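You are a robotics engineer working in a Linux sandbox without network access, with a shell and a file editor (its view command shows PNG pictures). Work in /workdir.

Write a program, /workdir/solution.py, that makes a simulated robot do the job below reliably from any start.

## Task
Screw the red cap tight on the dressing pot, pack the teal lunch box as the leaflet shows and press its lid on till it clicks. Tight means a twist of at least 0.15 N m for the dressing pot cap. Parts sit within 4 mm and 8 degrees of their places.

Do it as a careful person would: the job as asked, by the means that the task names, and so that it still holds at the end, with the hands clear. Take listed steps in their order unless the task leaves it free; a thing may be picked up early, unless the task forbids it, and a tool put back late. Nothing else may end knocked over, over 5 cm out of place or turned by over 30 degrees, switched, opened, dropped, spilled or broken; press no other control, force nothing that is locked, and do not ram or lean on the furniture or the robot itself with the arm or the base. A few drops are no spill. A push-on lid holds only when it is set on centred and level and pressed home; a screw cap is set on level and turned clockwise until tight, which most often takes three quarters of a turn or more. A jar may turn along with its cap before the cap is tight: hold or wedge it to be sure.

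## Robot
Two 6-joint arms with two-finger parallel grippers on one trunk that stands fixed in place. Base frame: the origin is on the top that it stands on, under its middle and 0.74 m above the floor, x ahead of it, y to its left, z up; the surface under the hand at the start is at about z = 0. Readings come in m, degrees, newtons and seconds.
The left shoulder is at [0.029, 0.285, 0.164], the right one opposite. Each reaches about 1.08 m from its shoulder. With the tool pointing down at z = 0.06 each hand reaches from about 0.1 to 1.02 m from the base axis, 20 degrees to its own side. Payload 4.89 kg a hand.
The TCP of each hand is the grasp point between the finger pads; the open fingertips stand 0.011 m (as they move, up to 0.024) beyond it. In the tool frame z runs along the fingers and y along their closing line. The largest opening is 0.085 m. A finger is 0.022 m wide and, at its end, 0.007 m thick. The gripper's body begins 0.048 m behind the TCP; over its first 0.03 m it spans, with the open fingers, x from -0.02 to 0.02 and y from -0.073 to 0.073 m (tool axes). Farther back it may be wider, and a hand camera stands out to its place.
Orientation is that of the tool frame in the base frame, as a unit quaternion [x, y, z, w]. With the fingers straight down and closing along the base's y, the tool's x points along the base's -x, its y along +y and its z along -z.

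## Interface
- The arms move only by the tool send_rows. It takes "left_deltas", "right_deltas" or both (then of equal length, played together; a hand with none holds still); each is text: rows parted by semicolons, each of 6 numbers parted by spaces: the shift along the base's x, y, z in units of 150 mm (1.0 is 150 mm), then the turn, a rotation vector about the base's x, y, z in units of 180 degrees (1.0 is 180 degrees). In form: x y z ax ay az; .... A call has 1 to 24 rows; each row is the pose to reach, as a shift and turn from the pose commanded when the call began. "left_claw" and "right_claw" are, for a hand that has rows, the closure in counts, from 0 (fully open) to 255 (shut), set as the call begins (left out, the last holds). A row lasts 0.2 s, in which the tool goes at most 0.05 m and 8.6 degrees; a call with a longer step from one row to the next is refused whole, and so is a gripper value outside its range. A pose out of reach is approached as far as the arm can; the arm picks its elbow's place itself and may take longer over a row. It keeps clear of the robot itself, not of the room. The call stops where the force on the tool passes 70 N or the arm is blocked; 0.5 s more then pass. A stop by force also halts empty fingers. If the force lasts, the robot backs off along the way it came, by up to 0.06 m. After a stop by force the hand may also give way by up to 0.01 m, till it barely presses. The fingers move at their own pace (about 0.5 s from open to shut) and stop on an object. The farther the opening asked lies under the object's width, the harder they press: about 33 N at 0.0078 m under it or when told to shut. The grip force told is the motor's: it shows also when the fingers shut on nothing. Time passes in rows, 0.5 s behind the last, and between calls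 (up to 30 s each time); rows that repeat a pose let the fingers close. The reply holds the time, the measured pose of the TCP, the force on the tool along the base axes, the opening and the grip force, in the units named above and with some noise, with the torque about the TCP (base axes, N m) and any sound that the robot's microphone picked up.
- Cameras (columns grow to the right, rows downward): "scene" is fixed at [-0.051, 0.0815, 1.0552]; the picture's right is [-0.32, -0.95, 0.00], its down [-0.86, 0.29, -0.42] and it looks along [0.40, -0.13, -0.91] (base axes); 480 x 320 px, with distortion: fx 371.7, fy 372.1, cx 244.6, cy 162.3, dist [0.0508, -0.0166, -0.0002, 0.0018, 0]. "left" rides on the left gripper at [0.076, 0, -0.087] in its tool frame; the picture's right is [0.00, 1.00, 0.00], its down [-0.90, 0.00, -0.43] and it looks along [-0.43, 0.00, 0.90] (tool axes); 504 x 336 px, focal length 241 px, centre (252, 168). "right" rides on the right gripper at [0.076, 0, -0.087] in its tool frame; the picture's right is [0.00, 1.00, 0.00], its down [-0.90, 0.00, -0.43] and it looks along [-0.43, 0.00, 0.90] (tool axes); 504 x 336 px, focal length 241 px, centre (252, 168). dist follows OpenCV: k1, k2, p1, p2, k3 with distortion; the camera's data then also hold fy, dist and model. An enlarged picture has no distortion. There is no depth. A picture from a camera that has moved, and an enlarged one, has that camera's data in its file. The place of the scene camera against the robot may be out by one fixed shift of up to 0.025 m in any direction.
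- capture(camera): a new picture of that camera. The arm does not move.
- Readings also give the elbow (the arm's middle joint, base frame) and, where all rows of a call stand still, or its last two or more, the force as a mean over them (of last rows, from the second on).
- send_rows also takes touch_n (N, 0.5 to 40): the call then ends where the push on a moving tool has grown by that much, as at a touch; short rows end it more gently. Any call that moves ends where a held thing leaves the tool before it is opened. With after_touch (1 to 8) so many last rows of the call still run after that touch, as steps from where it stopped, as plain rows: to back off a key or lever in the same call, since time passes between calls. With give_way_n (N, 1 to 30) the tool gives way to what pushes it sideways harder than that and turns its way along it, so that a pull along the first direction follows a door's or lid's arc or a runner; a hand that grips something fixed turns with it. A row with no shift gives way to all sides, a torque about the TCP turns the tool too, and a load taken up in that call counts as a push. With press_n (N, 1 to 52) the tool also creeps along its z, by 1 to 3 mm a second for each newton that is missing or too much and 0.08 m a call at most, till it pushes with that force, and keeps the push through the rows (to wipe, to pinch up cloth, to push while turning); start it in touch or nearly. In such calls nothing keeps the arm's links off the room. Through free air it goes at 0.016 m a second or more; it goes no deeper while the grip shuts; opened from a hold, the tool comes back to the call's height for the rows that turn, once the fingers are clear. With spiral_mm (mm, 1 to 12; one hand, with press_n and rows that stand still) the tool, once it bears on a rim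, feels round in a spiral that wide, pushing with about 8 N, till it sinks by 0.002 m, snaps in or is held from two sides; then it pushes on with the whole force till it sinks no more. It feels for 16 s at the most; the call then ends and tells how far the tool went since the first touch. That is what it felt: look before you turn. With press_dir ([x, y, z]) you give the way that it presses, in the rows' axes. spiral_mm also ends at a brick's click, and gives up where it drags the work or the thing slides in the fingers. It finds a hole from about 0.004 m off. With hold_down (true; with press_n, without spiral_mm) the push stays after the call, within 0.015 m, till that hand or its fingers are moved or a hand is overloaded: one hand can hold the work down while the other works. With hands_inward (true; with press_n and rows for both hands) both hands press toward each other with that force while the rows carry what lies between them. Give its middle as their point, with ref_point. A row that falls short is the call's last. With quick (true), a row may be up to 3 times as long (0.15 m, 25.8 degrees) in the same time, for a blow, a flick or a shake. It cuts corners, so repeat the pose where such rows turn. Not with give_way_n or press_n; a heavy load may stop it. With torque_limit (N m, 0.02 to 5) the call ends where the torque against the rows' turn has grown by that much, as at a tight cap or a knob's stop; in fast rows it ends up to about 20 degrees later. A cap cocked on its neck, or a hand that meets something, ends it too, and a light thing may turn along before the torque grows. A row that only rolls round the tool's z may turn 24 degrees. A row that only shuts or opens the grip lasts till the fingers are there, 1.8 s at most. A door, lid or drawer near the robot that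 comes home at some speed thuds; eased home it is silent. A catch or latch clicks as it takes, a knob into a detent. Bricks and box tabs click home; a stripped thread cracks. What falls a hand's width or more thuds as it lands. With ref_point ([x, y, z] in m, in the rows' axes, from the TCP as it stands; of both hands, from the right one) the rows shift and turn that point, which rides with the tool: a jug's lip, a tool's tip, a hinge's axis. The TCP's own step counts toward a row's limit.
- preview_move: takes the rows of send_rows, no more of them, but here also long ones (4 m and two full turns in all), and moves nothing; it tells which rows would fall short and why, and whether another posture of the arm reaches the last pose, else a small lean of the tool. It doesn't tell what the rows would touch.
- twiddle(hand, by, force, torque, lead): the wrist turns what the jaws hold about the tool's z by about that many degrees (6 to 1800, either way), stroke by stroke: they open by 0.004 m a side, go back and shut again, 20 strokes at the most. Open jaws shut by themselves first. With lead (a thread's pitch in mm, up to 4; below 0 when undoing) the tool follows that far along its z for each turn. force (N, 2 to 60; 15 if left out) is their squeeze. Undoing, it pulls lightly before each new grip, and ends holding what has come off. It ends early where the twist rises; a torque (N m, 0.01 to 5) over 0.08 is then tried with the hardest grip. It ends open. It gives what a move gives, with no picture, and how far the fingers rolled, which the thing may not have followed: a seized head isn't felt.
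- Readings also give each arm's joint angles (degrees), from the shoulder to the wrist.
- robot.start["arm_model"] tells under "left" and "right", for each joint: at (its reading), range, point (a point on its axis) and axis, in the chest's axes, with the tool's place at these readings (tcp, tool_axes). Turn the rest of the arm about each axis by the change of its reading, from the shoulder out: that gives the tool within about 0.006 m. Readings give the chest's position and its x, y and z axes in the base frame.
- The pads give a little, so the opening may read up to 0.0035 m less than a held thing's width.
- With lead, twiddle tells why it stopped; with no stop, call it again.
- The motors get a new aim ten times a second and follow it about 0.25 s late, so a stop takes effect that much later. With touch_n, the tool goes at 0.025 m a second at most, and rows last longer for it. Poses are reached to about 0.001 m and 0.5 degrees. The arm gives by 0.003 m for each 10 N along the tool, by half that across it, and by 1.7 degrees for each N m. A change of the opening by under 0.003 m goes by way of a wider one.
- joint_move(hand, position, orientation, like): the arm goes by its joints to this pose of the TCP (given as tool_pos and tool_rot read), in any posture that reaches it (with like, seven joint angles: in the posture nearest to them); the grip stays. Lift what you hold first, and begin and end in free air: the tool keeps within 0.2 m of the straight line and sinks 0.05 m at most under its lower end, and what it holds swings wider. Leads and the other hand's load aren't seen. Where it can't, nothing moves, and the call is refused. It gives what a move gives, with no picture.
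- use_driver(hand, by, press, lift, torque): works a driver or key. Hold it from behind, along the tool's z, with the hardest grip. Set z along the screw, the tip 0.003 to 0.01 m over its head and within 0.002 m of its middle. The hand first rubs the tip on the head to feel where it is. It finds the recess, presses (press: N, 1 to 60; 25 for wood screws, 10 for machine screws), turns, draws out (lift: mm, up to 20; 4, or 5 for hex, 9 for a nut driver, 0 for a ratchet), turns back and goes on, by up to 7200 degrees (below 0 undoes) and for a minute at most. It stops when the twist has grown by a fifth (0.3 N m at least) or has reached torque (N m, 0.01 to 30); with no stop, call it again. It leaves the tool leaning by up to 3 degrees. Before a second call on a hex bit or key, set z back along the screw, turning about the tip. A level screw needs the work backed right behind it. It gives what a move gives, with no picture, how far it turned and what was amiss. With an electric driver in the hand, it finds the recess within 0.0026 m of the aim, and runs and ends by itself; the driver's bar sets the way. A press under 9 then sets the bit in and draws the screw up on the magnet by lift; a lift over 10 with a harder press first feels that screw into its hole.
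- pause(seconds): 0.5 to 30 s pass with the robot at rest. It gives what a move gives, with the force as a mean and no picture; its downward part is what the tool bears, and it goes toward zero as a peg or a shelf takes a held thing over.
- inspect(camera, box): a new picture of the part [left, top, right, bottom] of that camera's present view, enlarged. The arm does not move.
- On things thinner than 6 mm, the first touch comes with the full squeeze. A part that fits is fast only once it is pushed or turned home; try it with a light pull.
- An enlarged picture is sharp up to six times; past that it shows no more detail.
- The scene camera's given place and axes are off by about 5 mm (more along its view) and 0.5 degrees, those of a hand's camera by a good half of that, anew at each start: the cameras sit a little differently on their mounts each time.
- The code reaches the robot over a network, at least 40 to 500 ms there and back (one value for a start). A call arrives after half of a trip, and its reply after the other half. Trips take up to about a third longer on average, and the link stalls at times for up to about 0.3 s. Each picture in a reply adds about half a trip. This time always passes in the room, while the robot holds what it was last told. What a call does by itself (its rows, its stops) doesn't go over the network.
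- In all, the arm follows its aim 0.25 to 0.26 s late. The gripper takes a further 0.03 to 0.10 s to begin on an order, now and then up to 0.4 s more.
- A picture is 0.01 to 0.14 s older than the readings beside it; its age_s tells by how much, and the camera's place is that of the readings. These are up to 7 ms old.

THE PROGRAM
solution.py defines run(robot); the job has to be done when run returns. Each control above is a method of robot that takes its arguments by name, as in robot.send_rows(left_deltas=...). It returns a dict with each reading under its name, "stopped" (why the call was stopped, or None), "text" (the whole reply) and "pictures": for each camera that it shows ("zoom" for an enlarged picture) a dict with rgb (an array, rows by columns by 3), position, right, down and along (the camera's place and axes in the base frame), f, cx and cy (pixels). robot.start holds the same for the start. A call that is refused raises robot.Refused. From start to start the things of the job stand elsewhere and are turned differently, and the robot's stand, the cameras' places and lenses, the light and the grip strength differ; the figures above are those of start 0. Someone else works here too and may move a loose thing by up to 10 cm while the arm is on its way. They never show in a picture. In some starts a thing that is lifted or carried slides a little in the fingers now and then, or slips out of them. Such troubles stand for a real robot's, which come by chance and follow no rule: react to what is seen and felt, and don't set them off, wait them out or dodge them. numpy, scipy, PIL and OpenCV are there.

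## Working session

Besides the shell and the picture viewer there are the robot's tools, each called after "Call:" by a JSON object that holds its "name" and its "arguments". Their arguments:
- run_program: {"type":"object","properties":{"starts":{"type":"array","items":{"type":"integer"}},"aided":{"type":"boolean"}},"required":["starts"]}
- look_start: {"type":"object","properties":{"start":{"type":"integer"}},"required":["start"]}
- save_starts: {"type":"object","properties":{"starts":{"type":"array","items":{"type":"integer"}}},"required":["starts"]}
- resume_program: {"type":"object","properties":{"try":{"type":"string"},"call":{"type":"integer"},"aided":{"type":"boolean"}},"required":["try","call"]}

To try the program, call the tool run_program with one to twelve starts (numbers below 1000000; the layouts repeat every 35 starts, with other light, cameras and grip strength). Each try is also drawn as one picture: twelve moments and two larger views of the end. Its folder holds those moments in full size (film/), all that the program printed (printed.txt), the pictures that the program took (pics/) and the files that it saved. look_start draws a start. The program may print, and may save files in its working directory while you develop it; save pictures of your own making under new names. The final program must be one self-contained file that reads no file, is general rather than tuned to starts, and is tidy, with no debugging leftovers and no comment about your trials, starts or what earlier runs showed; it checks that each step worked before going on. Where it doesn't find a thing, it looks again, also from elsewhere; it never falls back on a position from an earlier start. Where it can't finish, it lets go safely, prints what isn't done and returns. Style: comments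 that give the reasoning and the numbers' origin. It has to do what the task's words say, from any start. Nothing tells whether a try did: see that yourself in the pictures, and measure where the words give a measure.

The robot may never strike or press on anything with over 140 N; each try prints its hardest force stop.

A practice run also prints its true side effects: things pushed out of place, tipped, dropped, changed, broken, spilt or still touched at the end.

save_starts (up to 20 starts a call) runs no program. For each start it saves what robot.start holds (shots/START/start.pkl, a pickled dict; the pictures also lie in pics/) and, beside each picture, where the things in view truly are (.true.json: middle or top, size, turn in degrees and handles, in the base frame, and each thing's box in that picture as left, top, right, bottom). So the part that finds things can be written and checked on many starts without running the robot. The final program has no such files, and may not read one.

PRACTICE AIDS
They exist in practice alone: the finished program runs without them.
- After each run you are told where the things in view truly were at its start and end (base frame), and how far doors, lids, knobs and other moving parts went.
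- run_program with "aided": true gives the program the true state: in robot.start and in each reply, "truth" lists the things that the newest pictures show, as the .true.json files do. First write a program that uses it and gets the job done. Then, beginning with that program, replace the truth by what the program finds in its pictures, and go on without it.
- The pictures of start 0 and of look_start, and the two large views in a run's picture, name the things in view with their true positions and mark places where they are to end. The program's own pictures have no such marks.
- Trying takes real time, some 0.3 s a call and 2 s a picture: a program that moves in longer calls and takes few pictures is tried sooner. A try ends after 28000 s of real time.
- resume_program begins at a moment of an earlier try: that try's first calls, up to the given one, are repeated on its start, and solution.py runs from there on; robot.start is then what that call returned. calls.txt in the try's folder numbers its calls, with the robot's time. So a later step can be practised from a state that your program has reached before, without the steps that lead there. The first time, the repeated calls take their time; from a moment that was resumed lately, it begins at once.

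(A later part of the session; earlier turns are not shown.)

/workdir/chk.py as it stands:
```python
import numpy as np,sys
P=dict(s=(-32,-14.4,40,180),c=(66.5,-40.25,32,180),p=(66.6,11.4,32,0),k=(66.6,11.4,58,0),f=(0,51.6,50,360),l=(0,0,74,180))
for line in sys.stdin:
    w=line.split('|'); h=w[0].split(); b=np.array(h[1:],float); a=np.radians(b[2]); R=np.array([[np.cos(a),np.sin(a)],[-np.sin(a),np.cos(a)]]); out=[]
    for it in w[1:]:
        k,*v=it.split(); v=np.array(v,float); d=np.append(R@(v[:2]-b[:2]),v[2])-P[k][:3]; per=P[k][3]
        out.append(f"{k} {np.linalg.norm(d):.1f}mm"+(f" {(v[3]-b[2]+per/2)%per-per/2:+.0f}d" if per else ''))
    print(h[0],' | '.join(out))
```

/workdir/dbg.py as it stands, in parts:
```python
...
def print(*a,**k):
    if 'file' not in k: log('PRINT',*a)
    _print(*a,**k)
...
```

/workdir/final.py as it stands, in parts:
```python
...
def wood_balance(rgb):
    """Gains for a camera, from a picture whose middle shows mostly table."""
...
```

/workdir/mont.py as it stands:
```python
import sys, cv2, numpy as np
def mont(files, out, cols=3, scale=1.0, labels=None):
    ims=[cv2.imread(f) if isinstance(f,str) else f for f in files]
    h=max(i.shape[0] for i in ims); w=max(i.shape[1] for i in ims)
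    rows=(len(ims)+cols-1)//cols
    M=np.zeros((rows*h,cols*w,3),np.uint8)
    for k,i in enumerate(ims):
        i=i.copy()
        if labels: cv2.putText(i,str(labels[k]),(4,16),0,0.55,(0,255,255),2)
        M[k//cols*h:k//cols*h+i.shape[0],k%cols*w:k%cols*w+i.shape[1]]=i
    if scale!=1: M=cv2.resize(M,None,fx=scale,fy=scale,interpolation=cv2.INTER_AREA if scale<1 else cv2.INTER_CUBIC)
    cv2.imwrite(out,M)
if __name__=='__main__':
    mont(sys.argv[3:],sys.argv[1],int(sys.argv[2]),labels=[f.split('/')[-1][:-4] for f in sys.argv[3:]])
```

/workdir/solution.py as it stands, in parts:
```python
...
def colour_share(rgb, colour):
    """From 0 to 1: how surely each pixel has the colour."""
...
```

```bash
cd /workdir && export OMP_NUM_THREADS=1 OPENBLAS_NUM_THREADS=1 && python chk.py <<E
385 279 28 -94|s 266 60 40 -94|c 234 -35 32 -94|k 285 -39 58|f 331 24 50 -95|l 279 28 74 -94
386 206 92 -174|s 236 110 40 6|c 136 125 32 -174|k 140 74 58|f 212 40 50 -173|l 206 92 74 -174
387 375 115 -87|s 359 147 40 94|c 338 46 32 93|k 390 49 58|f 427 117 50 -87|l 375 115 74 -87
389 185 -10 -8|s 153 -20 40 172|c 246 -60 32 -8|k 253 -8 58|f 193 40 50 -8|l 185 -10 74 172
390 354 4 16|s 326 -19 40 16|c 429 -15 32 -164|k 415 34 58|f 338 55 50 16|l 354 4 74 16
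391 346 3 -87|s 330 34 40 93|c 309 -66 32 -87|k 361 -63 58|f 398 6 50 -87|l 346 3 74 93
392 283 -67 -86|s 266 -36 40 94|c 247 -134 32 -87|k 298 -132 58|f 335 -62 50 -86|l 283 -67 74 -86
395 370 71 -13|s 335 64 40 -13|c 427 15 32 167|k 438 67 58|f 382 120 50 -13|l 370 71 74 -13
399 376 110 -73|s 353 138 40 -73|c 356 34 32 107|k 406 50 58|f 426 126 50 -73|l 376 110 74 107
413 304 152 -31|s 269 157 40 -32|c 341 82 32 -32|k 367 127 58|f 331 197 50 -31|l 304 152 74 -31
E
cat > t_58.py <<'E'
from off import *
import os
ims=[];lab=[]
for r in(385,386,387,389,390,391,392,393,394,395,399,413):
    F=sorted(glob.glob(f'runs/058_start{r}/pics/*zoom.png')); ice=full=None
    for x in F[::-1]:
        im=cv2.imread(x); rgb=cv2.resize(im,None,fx=.5,fy=.5,interpolation=cv2.INTER_AREA)[:,:,::-1].astype(np.float32)
        teal=colour_share(rgb,'teal')>.5; blue=cv2.erode((colour_share(rgb,'blue')>.5).astype(np.uint8),np.ones((5,5)))>0
        if teal.sum()<800: continue
        if full is None and r in(386,393,394) and (colour_share(rgb,'green')>.5).sum()>100: full=im,x
        if blue.sum()>250 and teal.sum()>3*blue.sum() and np.linalg.norm(np.argwhere(blue).mean(0)-np.argwhere(teal).mean(0))<30: ice=im,x; break
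    for p in(ice,full):
        if p: ims.append(cv2.resize(p[0],(378,252),interpolation=cv2.INTER_AREA)); lab.append(f'{r} {os.path.basename(p[1])[:3]}')
mont(ims,'v/m.png',4,labels=lab)
E
python t_58.py; cat runs/058_start*/printed.txt | sort | uniq -c; md5sum solution.py runs/058_start413/solution.py; python -m pyflakes solution.py 2>/dev/null
```

```text
385 s 1.3mm +0d | c 0.6mm +0d | k 0.8mm | f 0.7mm -1d | l 0.0mm +0d
386 s 0.5mm +0d | c 0.4mm +0d | k 1.0mm | f 0.9mm +1d | l 0.0mm +0d
387 s 0.8mm +1d | c 0.6mm +0d | k 0.2mm | f 0.8mm +0d | l 0.0mm +0d
389 s 1.7mm +0d | c 1.2mm +0d | k 0.5mm | f 1.4mm +0d | l 0.0mm +0d
390 s 1.3mm +0d | c 1.4mm +0d | k 0.7mm | f 2.3mm +0d | l 0.0mm +0d
391 s 0.2mm +0d | c 0.6mm +0d | k 0.2mm | f 0.6mm +0d | l 0.0mm +0d
392 s 0.4mm +0d | c 2.2mm -1d | k 1.2mm | f 1.5mm +0d | l 0.0mm +0d
395 s 0.6mm +0d | c 2.2mm +0d | k 0.6mm | f 1.3mm +0d | l 0.0mm +0d
399 s 1.6mm +0d | c 1.1mm +0d | k 0.5mm | f 1.1mm +0d | l 0.0mm +0d
413 s 0.9mm -1d | c 1.4mm -1d | k 0.5mm | f 0.9mm +0d | l 0.0mm +0d
      1 Setback: the cap slipped out of the fingers.
      1 Setback: the capped dressing pot slipped out of the fingers.
      1 Setback: the chickpea tub has moved.
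      3 Setback: the chickpea tub slipped out of the fingers.
      3 Setback: the fingers shut to 0 mm instead of 44 mm.
      2 Setback: the fingers shut to 16 mm instead of 55 mm.
      1 Setback: the fork does not lie in the fingers as it should.
      1 Setback: the fork does not sit in its place.
      1 Setback: the ice brick has swung in the fingers.
      2 Setback: the ice brick slipped out of the fingers.
      4 Setback: the lid slipped out of the fingers.
      1 Setback: the salad tub slipped out of the fingers.
     12 The lunch box is packed and shut.
b00f216dab645943e6ea5ea1ab39f253  solution.py
b00f216dab645943e6ea5ea1ab39f253  runs/058_start413/solution.py
```

View /workdir/v/m.png

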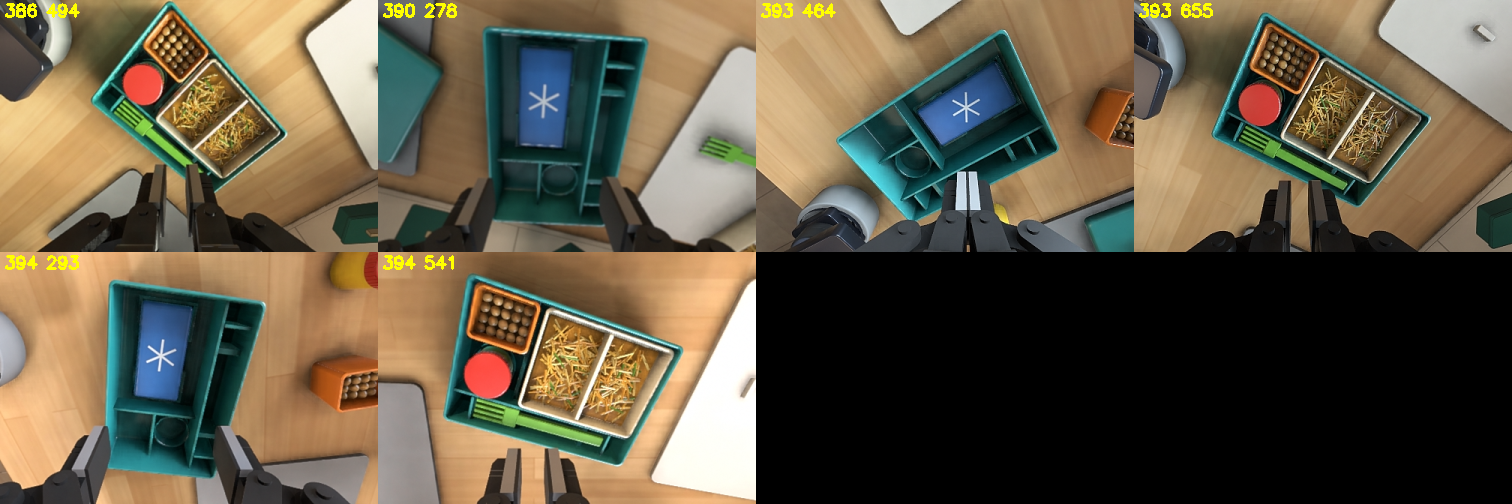

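```bash
cd /workdir; md5sum solution.py final.py; wc -l solution.py; cat t_58.py; ls
```

```text
b00f216dab645943e6ea5ea1ab39f253  solution.py
b00f216dab645943e6ea5ea1ab39f253  final.py
2242 solution.py
from off import *
import os
ims=[];lab=[]
for r in(385,386,387,389,390,391,392,393,394,395,399,413):
    F=sorted(glob.glob(f'runs/058_start{r}/pics/*zoom.png')); ice=full=None
    for x in F[::-1]:
        im=cv2.imread(x); rgb=cv2.resize(im,None,fx=.5,fy=.5,interpolation=cv2.INTER_AREA)[:,:,::-1].astype(np.float32)
        teal=colour_share(rgb,'teal')>.5; blue=cv2.erode((colour_share(rgb,'blue')>.5).astype(np.uint8),np.ones((5,5)))>0
        if teal.sum()<800: continue
        if full is None and r in(386,393,394) and (colour_share(rgb,'green')>.5).sum()>100: full=im,x
        if blue.sum()>250 and teal.sum()>3*blue.sum() and np.linalg.norm(np.argwhere(blue).mean(0)-np.argwhere(teal).mean(0))<30: ice=im,x; break
    for p in(ice,full):
        if p: ims.append(cv2.resize(p[0],(378,252),interpolation=cv2.INTER_AREA)); lab.append(f'{r} {os.path.basename(p[1])[:3]}')
mont(ims,'v/m.png',4,labels=lab)
__pycache__
chk.py
collect.py
data
dbg.py
dev.py
e1.py
e10.py
e11.py
e12.py
e13.py
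e14.py
e15.py
e16.py
e2.py
e3.py
e4.py
e5.py
e6.py
e7.py
e8.py
e9.py
e_head.py
e_res.py
ed.py
exp_base.py
final.py
fit0.py
fit1.py
fit2.py
fit3.py
fit4.py
lg.sh
m1.txt
m2.txt
mk.sh
mkres.py
mont.py
off.py
p1.py
p2.py
p3.py
pics
room.py
rp.py
runs
sh.sh
shots
showc.py
sim.py
sim.txt
solution.py
src
src_020
src_023
src_025
src_029
src_030
src_031
src_035
src_038
src_040
src_043
src_047
src_054
src_058
start0
t_232.py
t_232b.py
t_353.py
t_353b.py
t_364.py
t_378.py
t_42.py
t_44.py
t_58.py
t_bd.py
t_box.py
t_bx.py
t_cal.py
t_cal2.py
t_cal3.py
t_cal4.py
t_col.py
t_cw.py
t_edge.py
t_ex.py
t_extra.py
t_f.py
t_fe.py
t_fe2.py
t_fit.py
t_fk.py
t_ic.py
t_in.py
t_kin.py
t_lc.py
t_lf.py
t_low.py
t_m.py
t_map.py
t_mk.py
t_one.py
t_prof.py
t_r.py
t_ry.py
t_s2.py
t_s3.py
t_sa.py
t_sb.py
t_sb2.py
t_self.py
t_self2.py
t_shape.py
t_shape2.py
t_show.py
t_side.py
t_spot.py
t_st.py
t_t.py
t_top.py
t_top2.py
t_top3.py
t_v.py
t_way.py
t_x.py
t_x2.py
v
x_explore.py
```

```bash
cd /workdir; ls runs/058_start385/ runs/058_start385/pics | head -150; cat runs/058_start385/printed.txt | head -40; grep -n -i "inspect" runs/058_start385/calls.txt | head -80
```

```text
runs/058_start385/:
calls.txt
film
film.png
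pics
printed.txt
solution.py

runs/058_start385/pics:
000_left.json
000_left.png
000_right.json
000_right.png
000_scene.json
000_scene.png
006_right.json
006_right.png
007_left.json
007_left.png
011_right.json
011_right.png
012_left.json
012_left.png
015_right.json
015_right.png
016_zoom.json
016_zoom.png
018_right.json
018_right.png
021_zoom.json
021_zoom.png
023_zoom.json
023_zoom.png
027_left.json
027_left.png
028_zoom.json
028_zoom.png
032_left.json
032_left.png
035_zoom.json
035_zoom.png
037_zoom.json
037_zoom.png
040_right.json
040_right.png
041_zoom.json
041_zoom.png
043_right.json
043_right.png
044_zoom.json
044_zoom.png
047_left.json
047_left.png
048_zoom.json
048_zoom.png
050_left.json
050_left.png
051_zoom.json
051_zoom.png
054_left.json
054_left.png
055_zoom.json
055_zoom.png
057_left.json
057_left.png
058_zoom.json
058_zoom.png
061_left.json
061_left.png
062_zoom.json
062_zoom.png
064_left.json
064_left.png
065_zoom.json
065_zoom.png
068_right.json
068_right.png
069_zoom.json
069_zoom.png
071_right.json
071_right.png
072_zoom.json
072_zoom.png
075_right.json
075_right.png
076_zoom.json
076_zoom.png
078_right.json
078_right.png
079_zoom.json
079_zoom.png
082_right.json
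082_right.png
083_zoom.json
083_zoom.png
085_right.json
085_right.png
086_zoom.json
086_zoom.png
088_right.json
088_right.png
089_zoom.json
089_zoom.png
092_right.json
092_right.png
093_zoom.json
093_zoom.png
095_right.json
095_right.png
096_zoom.json
096_zoom.png
099_right.json
099_right.png
100_zoom.json
100_zoom.png
105_zoom.json
105_zoom.png
120_zoom.json
120_zoom.png
134_left.json
134_left.png
135_zoom.json
135_zoom.png
137_left.json
137_left.png
138_zoom.json
138_zoom.png
143_zoom.json
143_zoom.png
160_zoom.json
160_zoom.png
169_right.json
169_right.png
170_zoom.json
170_zoom.png
172_right.json
172_right.png
173_zoom.json
173_zoom.png
178_zoom.json
178_zoom.png
194_zoom.json
194_zoom.png
195_zoom.json
195_zoom.png
228_zoom.json
228_zoom.png
229_zoom.json
229_zoom.png
260_zoom.json
The lunch box is packed and shut.
13:13 24.1 s inspect
17:17 30.8 s inspect
19:19 34.1 s inspect
23:23 41.4 s inspect
28:28 49.5 s inspect
30:30 52.9 s inspect
33:33 55.2 s inspect
36:36 57.7 s inspect
39:39 60.6 s inspect
42:42 63.7 s inspect
45:45 67.1 s inspect
48:48 70.7 s inspect
51:51 73.2 s inspect
54:54 76.7 s inspect
57:57 80.0 s inspect
60:60 82.8 s inspect
63:63 85.3 s inspect
66:66 88.7 s inspect
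69:69 91.4 s inspect
72:72 94.2 s inspect
75:75 95.8 s inspect
78:78 98.6 s inspect
81:81 100.6 s inspect
84:84 104.0 s inspect
88:88 115.2 s inspect
100:100 136.7 s inspect
113:113 152.7 s inspect
116:116 155.4 s inspect
120:120 166.9 s inspect
134:134 193.0 s inspect
143:143 204.7 s inspect
146:146 208.1 s inspect
150:150 217.0 s inspect
164:164 242.7 s inspect
165:165 242.9 s inspect
194:194 314.9 s inspect
195:195 315.1 s inspect
224:224 353.7 s inspect
239:239 378.4 s inspect
242:242 381.6 s inspect
246:246 390.6 s inspect
256:256 404.7 s inspect
275:275 428.2 s inspect
284:284 442.5 s inspect
287:287 444.6 s inspect
290:290 447.1 s inspect
293:293 450.7 s inspect
296:296 453.6 s inspect
303:303 464.7 s inspect
311:311 475.2 s inspect
317:317 484.3 s inspect
320:320 487.8 s inspect
323:323 494.6 s inspect
330:330 510.5 s inspect
342:342 527.5 s inspect
345:345 529.4 s inspect
348:348 531.6 s inspect
351:351 537.3 s inspect
360:360 553.5 s inspect
371:371 568.2 s inspect
374:374 570.8 s inspect
377:377 574.9 s inspect
381:381 583.9 s inspect
410:410 615.5 s inspect
413:413 621.8 s inspect
425:425 640.4 s inspect
428:428 644.8 s inspect
431:431 648.4 s inspect
457:457 688.7 s inspect
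460:460 693.6 s inspect
```

```bash
cd /workdir; cat mont.py; sed -n 1,40p off.py; grep -n "^def \|^class \|    def " solution.py | sed -n 1,200p
```

```text
import sys, cv2, numpy as np
def mont(files, out, cols=3, scale=1.0, labels=None):
    ims=[cv2.imread(f) if isinstance(f,str) else f for f in files]
    h=max(i.shape[0] for i in ims); w=max(i.shape[1] for i in ims)
    rows=(len(ims)+cols-1)//cols
    M=np.zeros((rows*h,cols*w,3),np.uint8)
    for k,i in enumerate(ims):
        i=i.copy()
        if labels: cv2.putText(i,str(labels[k]),(4,16),0,0.55,(0,255,255),2)
        M[k//cols*h:k//cols*h+i.shape[0],k%cols*w:k%cols*w+i.shape[1]]=i
    if scale!=1: M=cv2.resize(M,None,fx=scale,fy=scale,interpolation=cv2.INTER_AREA if scale<1 else cv2.INTER_CUBIC)
    cv2.imwrite(out,M)
if __name__=='__main__':
    mont(sys.argv[3:],sys.argv[1],int(sys.argv[2]),labels=[f.split('/')[-1][:-4] for f in sys.argv[3:]])
import glob,pickle,sys,time
exec(''.join(open(f).read() for f in sorted(glob.glob('/workdir/src/*.py'))))
from mont import mont
np.set_printoptions(linewidth=250,suppress=True)
NAMES={'teal lunch box':BOX,'ice brick':ICE,'salad tub':SALAD,'chickpea tub':CHICKPEAS,'dressing pot':POT,'lunch fork':FORK,'dressing pot cap':CAP,'lunch box lid':LID}
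TN={v:k for k,v in NAMES.items()}; TN[CAPPED_POT]='dressing pot'
BYNAME={p.name:p for p in list(NAMES.values())+[CAPPED_POT,LEAFLET,*BOARDS]}
class Fake: pass
def setpose(c,side,T,op):
    c.reading[side+'_tool_pos']=T[:3,3]; c.reading[side+'_tool_rot']=Rotation.from_matrix(T[:3,:3]).as_quat(); c.reading[side+'_opening']=op
def load(f):
    d=pickle.load(open(f,'rb')); c=Fake(); c.reading={}; c.table=Table(); c.hands={s:Hand(c,s) for s in('left','right')}
    for l in d['log']:
        h=c.hands[l['hand']]; setpose(c,h.side,l['pose'],l['opening']); setpose(c,h.other.side,l['other'],l.get('other_opening',0.085)); l['view']=View(h,l['pic'])
        if 'mount' in l: h.mount=l['mount']
    return c,d['log'],d.get('truth')
def views(run,tag=None,part=None,ids=None):
    d=pickle.load(open(f'/workdir/runs/{run}/views.pkl' if '/' not in run else run+'/views.pkl','rb')); H={}
    for s,m in d['mounts'].items(): H[s]=Fake(); H[s].mount=m
    out=[]
    for r in d['views']:
        if (ids and r['id']+1 not in ids) or (tag and r['tag']!=tag) or (part and r['part']!=part.name): continue
        v=View.__new__(View); v.__dict__.update(r); v.hand=H[r['side']]; v.things={BYNAME[k]:t for k,t in r['things'].items()}
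        v.raw=cv2.imdecode(r['png'],1); v.rgb=cv2.GaussianBlur(v.raw.astype(np.float32),(0,0),0.6)*r['gains']; v.rgb=v.rgb.clip(0,255*r['gains'].min()); out.append(v)
    return out
def tpose(t):
    p=NAMES[t['name']]; T=shift(t['centre'])@turn(Z*t['yaw'])
    if t['tilt']>60: T=T@turn(X*90)
    return T@shift(-p.middle)
def img(v): return np.clip(v.rgb[:,:,::-1],0,255).astype(np.uint8).copy()
def draw(v,part,pose,reach=0.0012,up=1):
    im=img(v)
    if up>1: im=cv2.resize(im,None,fx=up,fy=up,interpolation=cv2.INTER_CUBIC)
    def dot(p,c): cv2.circle(im,(int(((p[0]+.5)*up-.5)*16),int(((p[1]+.5)*up-.5)*16)),14,c,-1,cv2.LINE_AA,4)
    al=[p for _,p,_ in outline_points(v,part,pose)]+[np.linspace(a,b,2+int(np.linalg.norm(b-a)/0.006)) for a,b in part.ridges]
    P=apply(pose,np.vstack(al))
    for p,s in zip(v.project(P).clip(-1e3,2e3),v.shows(P)&~v.crosses(v.things.keys()-{part},P)): dot(p,(255,0,255) if s else (255,255,255))
    pts,pl,_=find_edges(v,part,pose,reach)
    if len(pts):
        m=(pl*apply(inverse(v.camera),apply(pose,pts))).sum(1)
26:class Trouble(Exception):
30:class NoWay(Trouble):
37:def shift(vector):
43:def turn(rotation_vector):
49:def inverse(pose):
53:def apply(pose, points):
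57:def unit(vector):
61:def turn_between(start, end):
66:def gap(start, end):
71:def angle_between(a, b):
75:def tilt_of(pose):
79:def yaw_of(pose):
83:def blend(start, end, share):
90:def pointing_down(point, yaw, lean=0.0):
103:def rounded_block(length, width, bottom, top, corner, bevel=0.001, middle=0.0):
117:def cylinder(diameter, bottom, top):
121:def rim(length, width, height, corner):
128:def ring(diameter, height):
139:class Part:
156:    def __init__(self, name, size, colour, pieces=(), ridges=(), turns=2, trusted_above=-1.0, pattern=None,
173:    def resting(self, rest):
178:    def around(self, pose, margin=0.006):
183:def wall(start, end, top):
188:def walls_round(middle, length, width, top):
290:def ramp(values, middle, width):
294:def colour_share(rgb, colour):
314:def wood_balance(rgb):
324:class View:
327:    def __init__(self, hand, picture=None):
349:    def camera(self):
352:    def project(self, points):
356:    def pixel_size(self, points):
359:    def shows(self, points, border=3):
370:    def crosses(self, things, points, reach=1.0, margin=0.0):
381:    def sample(self, pixels, image=None):
387:def outline_points(view, part, pose):
410:def find_steps(view, colour, pixels, outward, size, reach, any_edge):
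426:    def falls(values):      # the mean over four pixels before each place, less that over four behind it
444:def find_ridges(view, pixels, across, half_width, reach):
463:def find_edges(view, part, pose, reach, any_edge=False, only=None):
503:def nudge(six):
508:def spreads(x, y, z, about_x, about_y, about_z):
526:class Fit:
534:    def __init__(self, part, views, guess, spread=FREE, reaches=FAR_REACH, anchor=None, hand=None, expected=False):
565:    def misses(self, view, points, planes, pivot):
574:def confirm(part, views, pose, spread=LAST_LOOK, anchor=None):
579:def looks_wrong(part, pose, views):
593:def lacks_a_piece(fit, views):
602:def lowest(part, pose):
606:def best_fit(part, views, middle, yaw, likely):
609:    def merit(fit):     # nothing sinks into the table, and things mostly stand upright
613:    def fits(rest, yaws):
651:def colour_map(views, colour, points, covers):
663:def spot(part, views, area=WHOLE_TABLE, yaws=None, rise=0.0):
696:def blot_middle(view, part, point):
712:def meeting_point(views, points):
734:def chain(start, end, radius, count):
749:def arm_foot_balls(side):
754:def fingertip(opening):
764:def gripper_balls(opening):
780:def place_balls(poses, balls):
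786:def solve_arm(side, poses):
826:def ball_gap(a, b):
834:def block_gap(balls, pose, half_size):
852:class Table:
855:    def __init__(self):
859:    def place_of(self, part, pose=None):
865:    def note(self, part, pose):
875:    def over_box(self, pose, margin=0.0):
878:    def let_fall(self, part):
884:    def landmark(self):
893:    def furniture_gap(self, balls):
897:    def thing_gap(self, balls, skip=(), floor=CLUTTER):
906:    def free_places(self, part, hand, rest, near):
943:def subdivide(poses, step, angle):
953:class Hand:
956:    def __init__(self, cell, side):
965:    def read(self, name):
969:    def pose(self):
975:    def opening(self):
979:    def other(self):
984:    def tool_balls(self):
991:    def balls(self, poses, bare=False):
996:    def air(self, poses, opening=None, skip=(), floor=CLUTTER):
1011:    def describe(self, pose):
1021:    def compose(self, values):
1031:    def way_through(self, stops):
1040:    def routes(self, goal, other_stays=False):
1050:        def least_air(poses):
1057:        def changed(values, distance=None, height=None):
1063:        def plain_stops():
1073:        def escapes(end):
1088:    def clear_of(self, balls):
1091:    def give_way(self, wanted):
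1113:    def send(self, rows, closure=None, **options):
1135:    def take(self, part, pose):
1141:    def let_go(self):
1147:    def follow(self, way, step=ROW_STEP, angle=ROW_TURN):
1159:    def go(self, goal, then=(), other_stays=False):
1170:    def settle(self, goal):
1178:    def feel(self, goal, force=4):
1183:    def ease(self, force):
1187:    def raised(self, pose):
1192:    def withdraw(self):
1202:    def set_opening(self, opening):
1205:    def grasp(self, width):
1214:    def picture(self, points=None):
1228:    def viewpoints(self, point, distance, skip=()):
1248:    def effort(self, pose):
1253:    def look_from(self, pose, point):
1268:class Cell:
1271:    def __init__(self, robot):
1280:    def whim(self, count=None):
1285:    def look_at(self, point, distance, wish, skip=(), hands=None):
1299:    def explore(self):
1310:        def note(part, pose):
1325:    def calibrate(self, hand):
1330:            def wish(pose, direction):
1348:    def overview(self):
1350:        def wish(_, direction):
1357:    def examine(self, part, point):
1361:        def wish(_, direction):     # steep enough to see rims, and far enough apart to tell the height
1392:    def locate(self, part):
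1411:    def survey(self):
1417:    def look_into_box(self, parts):
1422:        def wish(_, direction):
1450:def pinch_pose(pinch, slide=0.0, lean=0.0):
1456:def above(tool, opening):
1465:def find_grasps(cell, part, leans=None):
1504:def choose_goal(hand, grasp, goals, costs, release=None):
1522:def best_plan(plans, goal_for):
1533:def pick(cell, plan):
1550:def lift(hand):
1562:def measure_load(hand, views=()):
1579:def squared(load_pose):
1585:def release(hand, play):
1592:def set_down(hand, goal):
1600:def set_aside(cell, hand):
1614:def touch_top(cell, part, points, cramped=False):
1639:def draw_clear(cell, part):
1668:def can_be_stood_up(cell, part):
1673:def plan_move(cell, part, find):
1699:def arrange(cell, part, find):
1716:def fetch(cell, part, goal_for, leans=(0,)):
1735:def turned_about(axis, tool, angle):
1740:def cap_grasp(pot, yaw=0):
1744:def find_strokes(cell):
1759:def screw_cap_on(cell):
1805:def side_grasp(pot, lean):
1811:def bring_hands_together(cell, hand):
1826:    def roomy(k):
1840:def read_twist(hand):
1849:def holds_twist(hand, pot, idle):
1859:def tighten_cap(cell, hand):
1894:def find_cap(cell):
1912:def cap_pot(cell):
1929:def lowest_clear(table, tool, opening):
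1938:def goal_in_box(hand, part, grasp):
1947:def leans_for(part):
1952:def fetch_for_box(cell, part):
1959:def can_be_filled(cell, box):
1971:def draw_box(cell, move):
1994:def bring_box_within_reach(cell):
2007:def sight_box(hand):
2022:def put_in(cell, part):
2052:def lies_low(cell, part):
2059:def coax(cell, part):
2070:    def moved(offset, twist):
2083:def misfit(table, part, pose):
2092:def sits_right(table, part, pose):
2098:def seen_in_place(cell, fit):
2104:def is_packed(cell, part):
2110:def pack(cell, part):
2128:def check_packing(cell):
2137:def seat_lid(hand, seated):
2154:def press_lid_on(cell):
2182:def close_box(cell):
2196:def recover(cell):
2208:def lower_loads(cell):
2217:def persist(cell, step, *arguments):
2233:def run(robot):
```

```bash
cd /workdir; sed -n 290,348p solution.py; sed -n 2000,2135p solution.py; sed -n 2196,2242p solution.py; cat runs/058_start385/pics/105_zoom.json
```

```text
def ramp(values, middle, width):
    return np.clip((values - middle) / width + 0.5, 0, 1)


def colour_share(rgb, colour):
    """From 0 to 1: how surely each pixel has the colour."""
    if ' or ' in colour:
        return np.max([colour_share(rgb, one) for one in colour.split(' or ')], 0)
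    if colour == 'handle':
        return 1 - colour_share(rgb, 'teal')
    hue, saturation, value = np.moveaxis(cv2.cvtColor(rgb, cv2.COLOR_RGB2HSV), -1, 0)
    if colour == 'bright':      # cream stands out most in blue; so would the box's walls, which do not count
        light = np.log(rgb[..., 2] + 10)
        return ramp((light - cv2.GaussianBlur(light, (0, 0), 6)) * (1 - colour_share(rgb, 'teal')), 0, 0.8)
    if colour == 'grey':        # here wood counts against it, and other colours may lie on top
        wood = ramp(14 - np.abs(hue - 32), 0, 4) * ramp(saturation, 0.31, 0.06)
        return (1 + ramp(-saturation, -0.28, 0.08) - wood) / 2
    hue, hues = (hue + 60) % 360 - 60, list(COLOURS[colour])
    least = np.interp(hue, hues, list(COLOURS[colour].values())).astype(np.float32)
    if colour == 'yellow':      # in bright light its red and green are cut off, and it turns pale
        least -= 0.45 * ramp(hue, 48, 8) * ramp(value, 170, 60)
    return ramp(np.minimum(hue - hues[0], hues[-1] - hue), 0, 4) * ramp(saturation, least, 0.14) * ramp(value, 16, 12)


def wood_balance(rgb):
    """Gains for a camera, from a picture whose middle shows mostly table."""
    rgb = rgb[:, 110:-110].astype(np.float32)
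    hue, saturation, value = np.moveaxis(cv2.cvtColor(rgb, cv2.COLOR_RGB2HSV), -1, 0)
    wood = rgb[(hue > 10) & (hue < 60) & (saturation > 0.25) & (value > 50) & (value < 250)]
    if len(wood) < 1000:
        raise Trouble('the table is not in view')
    return WOOD / np.median(wood / wood[:, 1:2], axis=0)


class View:
    """A picture of a hand camera, with the camera's pose and what may have been in its way."""

    def __init__(self, hand, picture=None):
        self.hand = hand
        self.stated = hand.pose @ CAMERA
        self.focal, self.centre = FOCAL_LENGTH, PICTURE_SIZE / 2
        if picture is None:
            return
        # The picture's axes have more digits than the tool's reading, but its position is a
        # millimetre or two off, while the tool's is true.
        self.stated[:3, :3] = np.array([picture['right'], picture['down'], picture['along']]).T
        self.stated[:3, 3] = hand.pose[:3, 3] - (self.stated @ inverse(CAMERA))[:3, :3] @ -CAMERA[:3, 3]
        self.focal, self.centre = picture['f'], np.array([picture['cx'], picture['cy']]) - 0.5
        if hand.gains is None:
            hand.gains = wood_balance(picture['rgb'])
        self.rgb = cv2.GaussianBlur(picture['rgb'].astype(np.float32), (0, 0), 0.6) * hand.gains
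        self.rgb = self.rgb.clip(0, 255 * hand.gains.min())      # what was cut off stays white
        links = np.vstack([MAST] + [arm_foot_balls(h.side) for h in (hand, hand.other)]
                          + [h.balls(h.pose[None], bare=True)[0] for h in (hand, hand.other)])
        self.links = links[np.linalg.norm(links[:, :3] - self.stated[:3, 3], axis=1) > links[:, 3] + 0.02]
        self.things = {part: pose for part, pose in hand.cell.table.poses.items() if part not in BOARDS}
        self.things.update({h.load: h.pose @ h.load_pose for h in (hand, hand.other) if h.load})

    @property
        move = shift(apply(turn(Z * bearing), X * distance))
        free = table.thing_gap(place_balls((move @ box)[None], BOX.balls), (BOX, *table.packed), -1) > 0.004
        if free and can_be_filled(cell, shift(-X * 0.005) @ move @ box) and draw_box(cell, move):
            cell.locate(BOX)
            return


def sight_box(hand):
    """The box's pose from right above it, or None if it does not seem to be where it was."""
    box = hand.cell.table.poses[BOX]
    view = hand.picture(BOX.around(box))
    # Its height is left a little free: that takes up what is left of the camera's error.
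    spread = spreads(0.003, 0.003, 0.0015, 0.002, 0.002, 2)
    fit = confirm(BOX, [view], box, spread)
    # From so near its ends hardly show, so try whether it fits better when pushed lengthwise.
    for slide in np.arange(-0.102, 0.11, 0.012):
        pushed = confirm(BOX, [view], box @ shift(X * slide), spread)
        if pushed.share > fit.share and pushed.hits > fit.hits + 2 and gap(pushed.pose, fit.pose)[0] > 0.006:
            return None
    return shift(Z * (box - fit.pose)[2, 3]) @ fit.pose if fit.share > 0.5 else None


def put_in(cell, part):
    """Fetch a part and let it into its cell."""
    table, just_found = cell.table, False
    hand, place = fetch_for_box(cell, part)
    for _ in range(5):
        hand.go(hand.raised(table.poses[BOX] @ place @ inverse(hand.load_pose)))
        measure_load(hand)
        if (box := sight_box(hand)) is not None:
            table.note(BOX, box)
        elif not just_found:
            before = table.poses[BOX]
            just_found = gap(cell.locate(BOX), before)[0] < 0.003
            continue
        if not part.turns:
            hand.load_pose = squared(hand.load_pose)
        seated = table.poses[BOX] @ place @ inverse(hand.load_pose)
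        tool = lowest_clear(table, seated, hand.opening)
        # The touch is felt for from 6 mm above where the part, or the fingers, could meet the rim.
        hand.settle(shift(Z * max(CLUTTER - PLACES[part][2], (tool - seated)[2, 3] - 0.002) + Z * 0.006) @ seated)
        if not hand.feel(tool) and part in FLAT_PARTS:      # these hang free till they drop
            hand.settle(tool)
        if hand.pose[2, 3] < tool[2, 3] + 0.004:
            release(hand, FINGER_PLAY)
            table.poses[part] = table.poses[BOX] @ place
            return
        hand.withdraw()
        just_found = False
    raise Trouble(f'the {part.name} does not go into its cell')


def lies_low(cell, part):
    """Feel whether a part lies on its seat; caught on a kerb or a stop, its middle is 4 mm higher."""
    hand, height = touch_top(cell, part, [apply(cell.table.place_of(part), Z * part.size[2])])
    hand.withdraw()
    return -0.003 < height < 0.002


def coax(cell, part):
    """Draw a part that is caught in its cell to its place, under a light press of the fingertips:
    by its middle or, if it lies askew, by the end that is further off.  Under a load the fork's
    head jams on the divider, so the fork is mostly drawn by the end of its handle."""
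    pose, place = cell.table.poses[part], cell.table.place_of(part)
    points = part.middle + np.outer([0, -0.31, 0.31], X * part.size[0])
    offsets = (apply(place, points) - apply(pose, points)) * [1, 1, 0]
    k = 1 if part is FORK and cell.setbacks % 4 < 3 else np.argmax(np.linalg.norm(offsets, axis=1) + [0.002, 0, 0])
    top = apply(pose, points[k] + part.middle)
    hand, _ = touch_top(cell, part, [top, top + offsets[k]])

    def moved(offset, twist):
        return shift(offset) @ turned_about(shift(hand.pose[:3, 3]), hand.pose, yaw_of(place) - yaw_of(pose) + twist)

    # A small circle and a twist to both sides take up the error of measuring.
    there, radius = moved(offsets[k], 0), 0.002 if cell.setbacks < 4 else 0.003
    circle = [moved(offsets[k] + place[:3, :2] @ [np.cos(angle), np.sin(angle)] * radius, 3 * np.sin(angle))
              for angle in np.radians(range(0, 361, 45))]
    hand.send([hand.pose] * 3 + [blend(hand.pose, there, share) for share in np.linspace(0, 1, 11)] + circle + [there],
              press_n=4.5)
    hand.ease(4.5)
    hand.withdraw()


def misfit(table, part, pose):
    """How far a part is from its place in the box: (distance, angle)."""
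    place = table.place_of(part, pose)
    offset = apply(pose, part.middle) - apply(place, part.middle)
    if part is not FORK:        # only the fork can sink below its place; of the others, that is misread
        offset[2] = max(offset[2], 0)
    return np.linalg.norm(offset), gap(pose, place)[1]


def sits_right(table, part, pose):
    """Within 4 mm and 8 degrees is asked; the rest is left for the error of measuring."""
    distance, angle = misfit(table, part, pose)
    return distance < 0.0034 and angle < 6


def seen_in_place(cell, fit):
    """Whether a look into the box, or failing that a closer one, shows a part in its place."""
    return (fit.share > 0.5 and sits_right(cell.table, fit.part, fit.pose)
            or sits_right(cell.table, fit.part, cell.locate(fit.part)))


def is_packed(cell, part):
    """The ice brick shows badly in the box's shade, but lies low only between its kerbs."""
    fit, = cell.look_into_box([part])
    return (part is ICE or seen_in_place(cell, fit)) and (part not in FLAT_PARTS or lies_low(cell, part))


def pack(cell, part):
    """Get a part into its place, from the table or from where it is caught in the box."""
    table = cell.table
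    table.packed.discard(part)
    if cell.setbacks:
        cell.locate(BOX)
    bring_box_within_reach(cell)
    pose = cell.locate(part)
    distance, angle = misfit(table, part, pose)
    if not table.over_box(pose) or angle > 45 or (tilt_of(pose) > 20 or distance > 0.008) and find_grasps(cell, part):
        put_in(cell, part)
    elif cell.setbacks > 1 or not sits_right(table, part, pose):
        coax(cell, part)
    if not is_packed(cell, part):
        raise Trouble(f'the {part.name} does not sit in its place')
    table.packed.add(part)


def check_packing(cell):
    """A last look at what lies on top, before the lid hides it."""
    if cell.setbacks:
        cell.locate(BOX)
    for fit in cell.look_into_box(CONTENTS[1:]):
        if not seen_in_place(cell, fit):
            pack(cell, fit.part)

def recover(cell):
    """Get the hands empty and up out of the clutter."""
    for hand in cell.hands.values():
        if not hand.load:
            if hand.read('grip_force') > 3:
                hand.set_opening(hand.opening + 0.012)
            hand.withdraw()
    for hand in cell.hands.values():
        if hand.load:
            set_aside(cell, hand)


def lower_loads(cell):
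    """The last resort, if no free place can be reached: lower what is held till it touches, and let go."""
    for hand in cell.hands.values():
        if hand.load:
            with suppress(Trouble):
                hand.feel(shift(-Z * hand.pose[2, 3]) @ hand.pose)
                release(hand, LETTING_GO)


def persist(cell, step, *arguments):
    """Try a step till it works, each time from a new look.  Returns whether it did."""
    for cell.setbacks in range(12):
        try:
            recover(cell)
            if cell.setbacks % 3 == 2:
                cell.survey()
            step(cell, *arguments)
            return True
        except Trouble as trouble:
            print(f'Setback: {trouble}.')
        except (ArithmeticError, LookupError, ValueError, cv2.error, cell.robot.Refused) as error:
            print(f'Setback: a measurement could not be used ({error!r}).')
    return False


def run(robot):
    cell = Cell(robot)
    steps = [('find the parts', Cell.explore), ('screw the cap tight', cap_pot)]
    steps += [(f'pack the {part.name}', pack, part) for part in CONTENTS]
    steps += [('check the packing', check_packing), ('press the lid on', close_box)]
    while steps and persist(cell, *steps[0][1:]):
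        steps.pop(0)
    if not persist(cell, recover):
        lower_loads(cell)
    print('Not done: ' + ', '.join(step[0] for step in steps) + '.' if steps else 'The lunch box is packed and shut.')
{"position": [-0.077, -0.2482, 0.1144], "right": [-0.0636, 0.998, 0.0033], "down": [0.3379, 0.0185, 0.941], "along": [0.939, 0.0609, -0.3384], "f": 667.0, "cx": 246.5, "cy": 238.6, "age_s": 0.124}
```

```bash
cd /workdir; cat > t_58b.py <<'E'
from off import *
import os
ims=[];lab=[]
for r in(385,386,387,389,390,391,392,393,394,395,399,413):
    d=f'runs/058_start{r}/pics/'
    G=[wood_balance(cv2.imread(d+f'000_{s}.png')[:,:,::-1]) for s in('left','right')]
    C=[]
    for x in sorted(glob.glob(d+'*zoom.png'),key=lambda f:int(os.path.basename(f).split('_')[0])):
        im=cv2.imread(x); best=0
        for g in G:
            rgb=(cv2.resize(im,None,fx=.5,fy=.5,interpolation=cv2.INTER_AREA)[:,:,::-1]*g).astype(np.float32)
            teal=cv2.morphologyEx((colour_share(rgb,'teal')>.5).astype(np.uint8),cv2.MORPH_OPEN,np.ones((3,3)))
            if teal.sum()<1500: continue
            n,L,S,_=cv2.connectedComponentsWithStats(teal); k=1+S[1:,4].argmax()
            hull=np.zeros_like(teal); cv2.fillConvexPoly(hull,cv2.convexHull(np.argwhere(L==k)[:,::-1].astype(np.int32)),1)
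            blue=cv2.erode((colour_share(rgb,'blue')>.5).astype(np.uint8),np.ones((3,3)))
            best=max(best,(blue&hull).sum()/hull.sum())
        if best>0.05: C.append((x,best))
    print(r,[(os.path.basename(x).split('_')[0],round(b,2)) for x,b in C])
    if C:
        x=C[-1][0]; ims.append(cv2.resize(cv2.imread(x),(400,280),interpolation=cv2.INTER_AREA)); lab.append(f'{r} {os.path.basename(x).split("_")[0]}')
mont(ims,'v/m_ice.png',4,labels=lab)
E
python3 t_58b.py
```

```text
385 [('295', np.float64(0.33)), ('315', np.float64(0.15))]
386 [('255', np.float64(0.14))]
387 [('266', np.float64(0.39)), ('288', np.float64(0.11))]
389 [('240', np.float64(0.3)), ('261', np.float64(0.15))]
390 [('258', np.float64(0.33)), ('278', np.float64(0.16))]
391 [('341', np.float64(0.38)), ('350', np.float64(0.16))]
392 [('252', np.float64(0.33)), ('261', np.float64(0.15))]
393 [('390', np.float64(0.32)), ('391', np.float64(0.31)), ('437', np.float64(0.19)), ('442', np.float64(0.16)), ('445', np.float64(0.13)), ('448', np.float64(0.1)), ('451', np.float64(0.26)), ('454', np.float64(0.18)), ('464', np.float64(0.16))]
394 [('281', np.float64(0.38)), ('293', np.float64(0.15))]
395 [('241', np.float64(0.27)), ('256', np.float64(0.13))]
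399 [('267', np.float64(0.33)), ('277', np.float64(0.14)), ('279', np.float64(0.16))]
413 [('252', np.float64(0.33)), ('298', np.float64(0.11))]
```

View /workdir/v/m_ice.png

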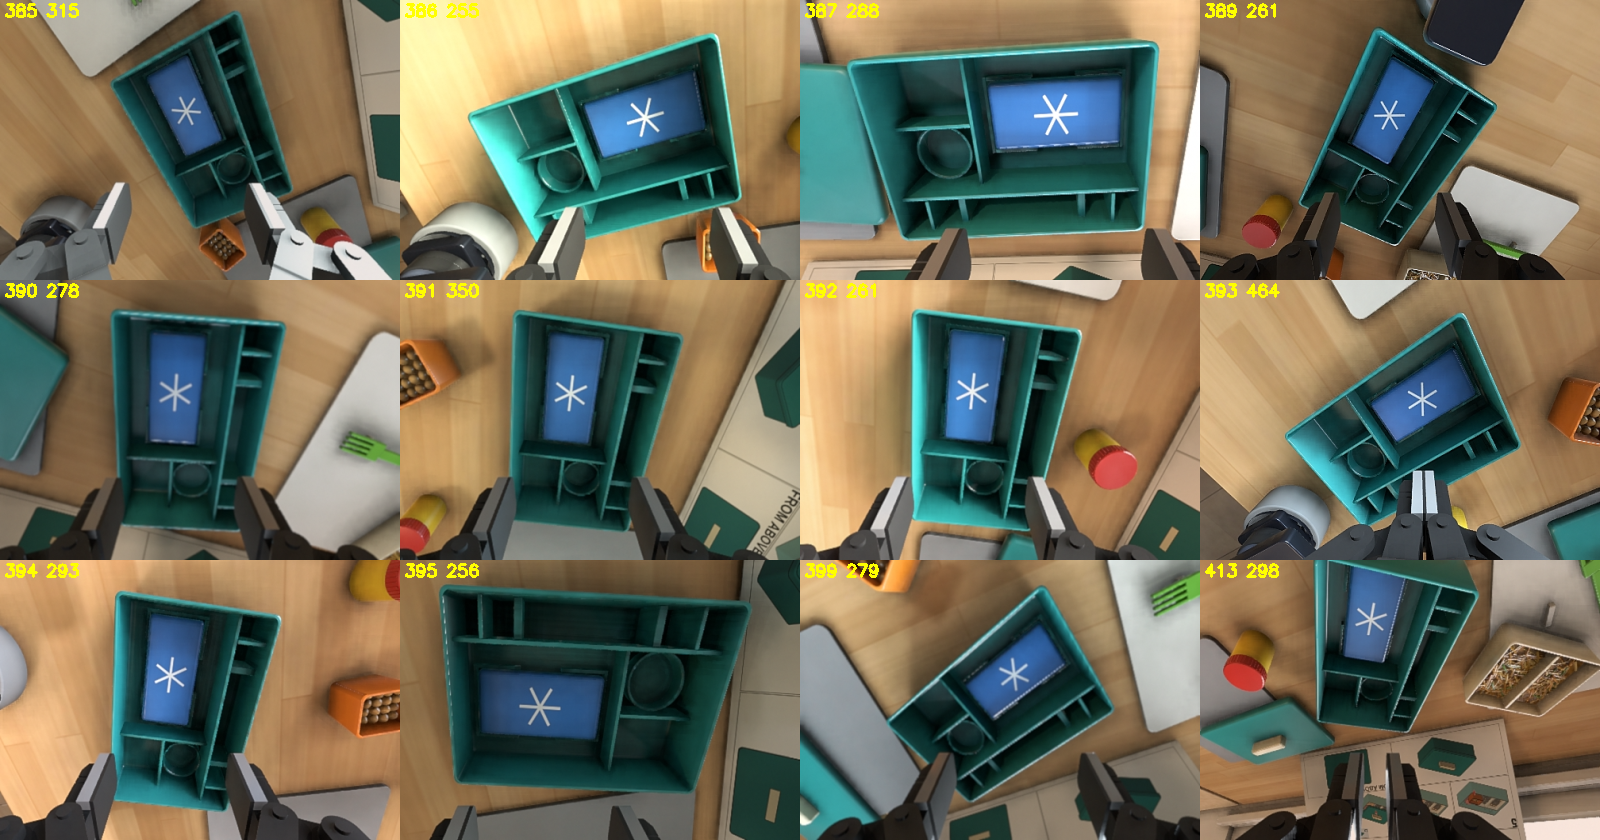

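```bash
cd /workdir; md5sum solution.py runs/058_start*/solution.py | awk '{print $1}' | sort | uniq -c; for d in runs/058_start*; do echo "== $d"; cat $d/printed.txt; done
```

```text
     13 b00f216dab645943e6ea5ea1ab39f253
== runs/058_start385
The lunch box is packed and shut.
== runs/058_start386
Setback: the fingers shut to 16 mm instead of 55 mm.
Setback: the fork does not lie in the fingers as it should.
Setback: the fork does not sit in its place.
The lunch box is packed and shut.
== runs/058_start387
The lunch box is packed and shut.
== runs/058_start389
Setback: the chickpea tub has moved.
The lunch box is packed and shut.
== runs/058_start390
The lunch box is packed and shut.
== runs/058_start391
Setback: the cap slipped out of the fingers.
Setback: the lid slipped out of the fingers.
Setback: the lid slipped out of the fingers.
The lunch box is packed and shut.
== runs/058_start392
The lunch box is packed and shut.
== runs/058_start393
Setback: the fingers shut to 0 mm instead of 44 mm.
Setback: the capped dressing pot slipped out of the fingers.
Setback: the ice brick slipped out of the fingers.
Setback: the ice brick slipped out of the fingers.
Setback: the lid slipped out of the fingers.
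The lunch box is packed and shut.
== runs/058_start394
Setback: the fingers shut to 0 mm instead of 44 mm.
Setback: the chickpea tub slipped out of the fingers.
Setback: the chickpea tub slipped out of the fingers.
Setback: the lid slipped out of the fingers.
The lunch box is packed and shut.
== runs/058_start395
Setback: the fingers shut to 16 mm instead of 55 mm.
The lunch box is packed and shut.
== runs/058_start399
Setback: the fingers shut to 0 mm instead of 44 mm.
The lunch box is packed and shut.
== runs/058_start413
Setback: the ice brick has swung in the fingers.
Setback: the salad tub slipped out of the fingers.
Setback: the chickpea tub slipped out of the fingers.
The lunch box is packed and shut.
```

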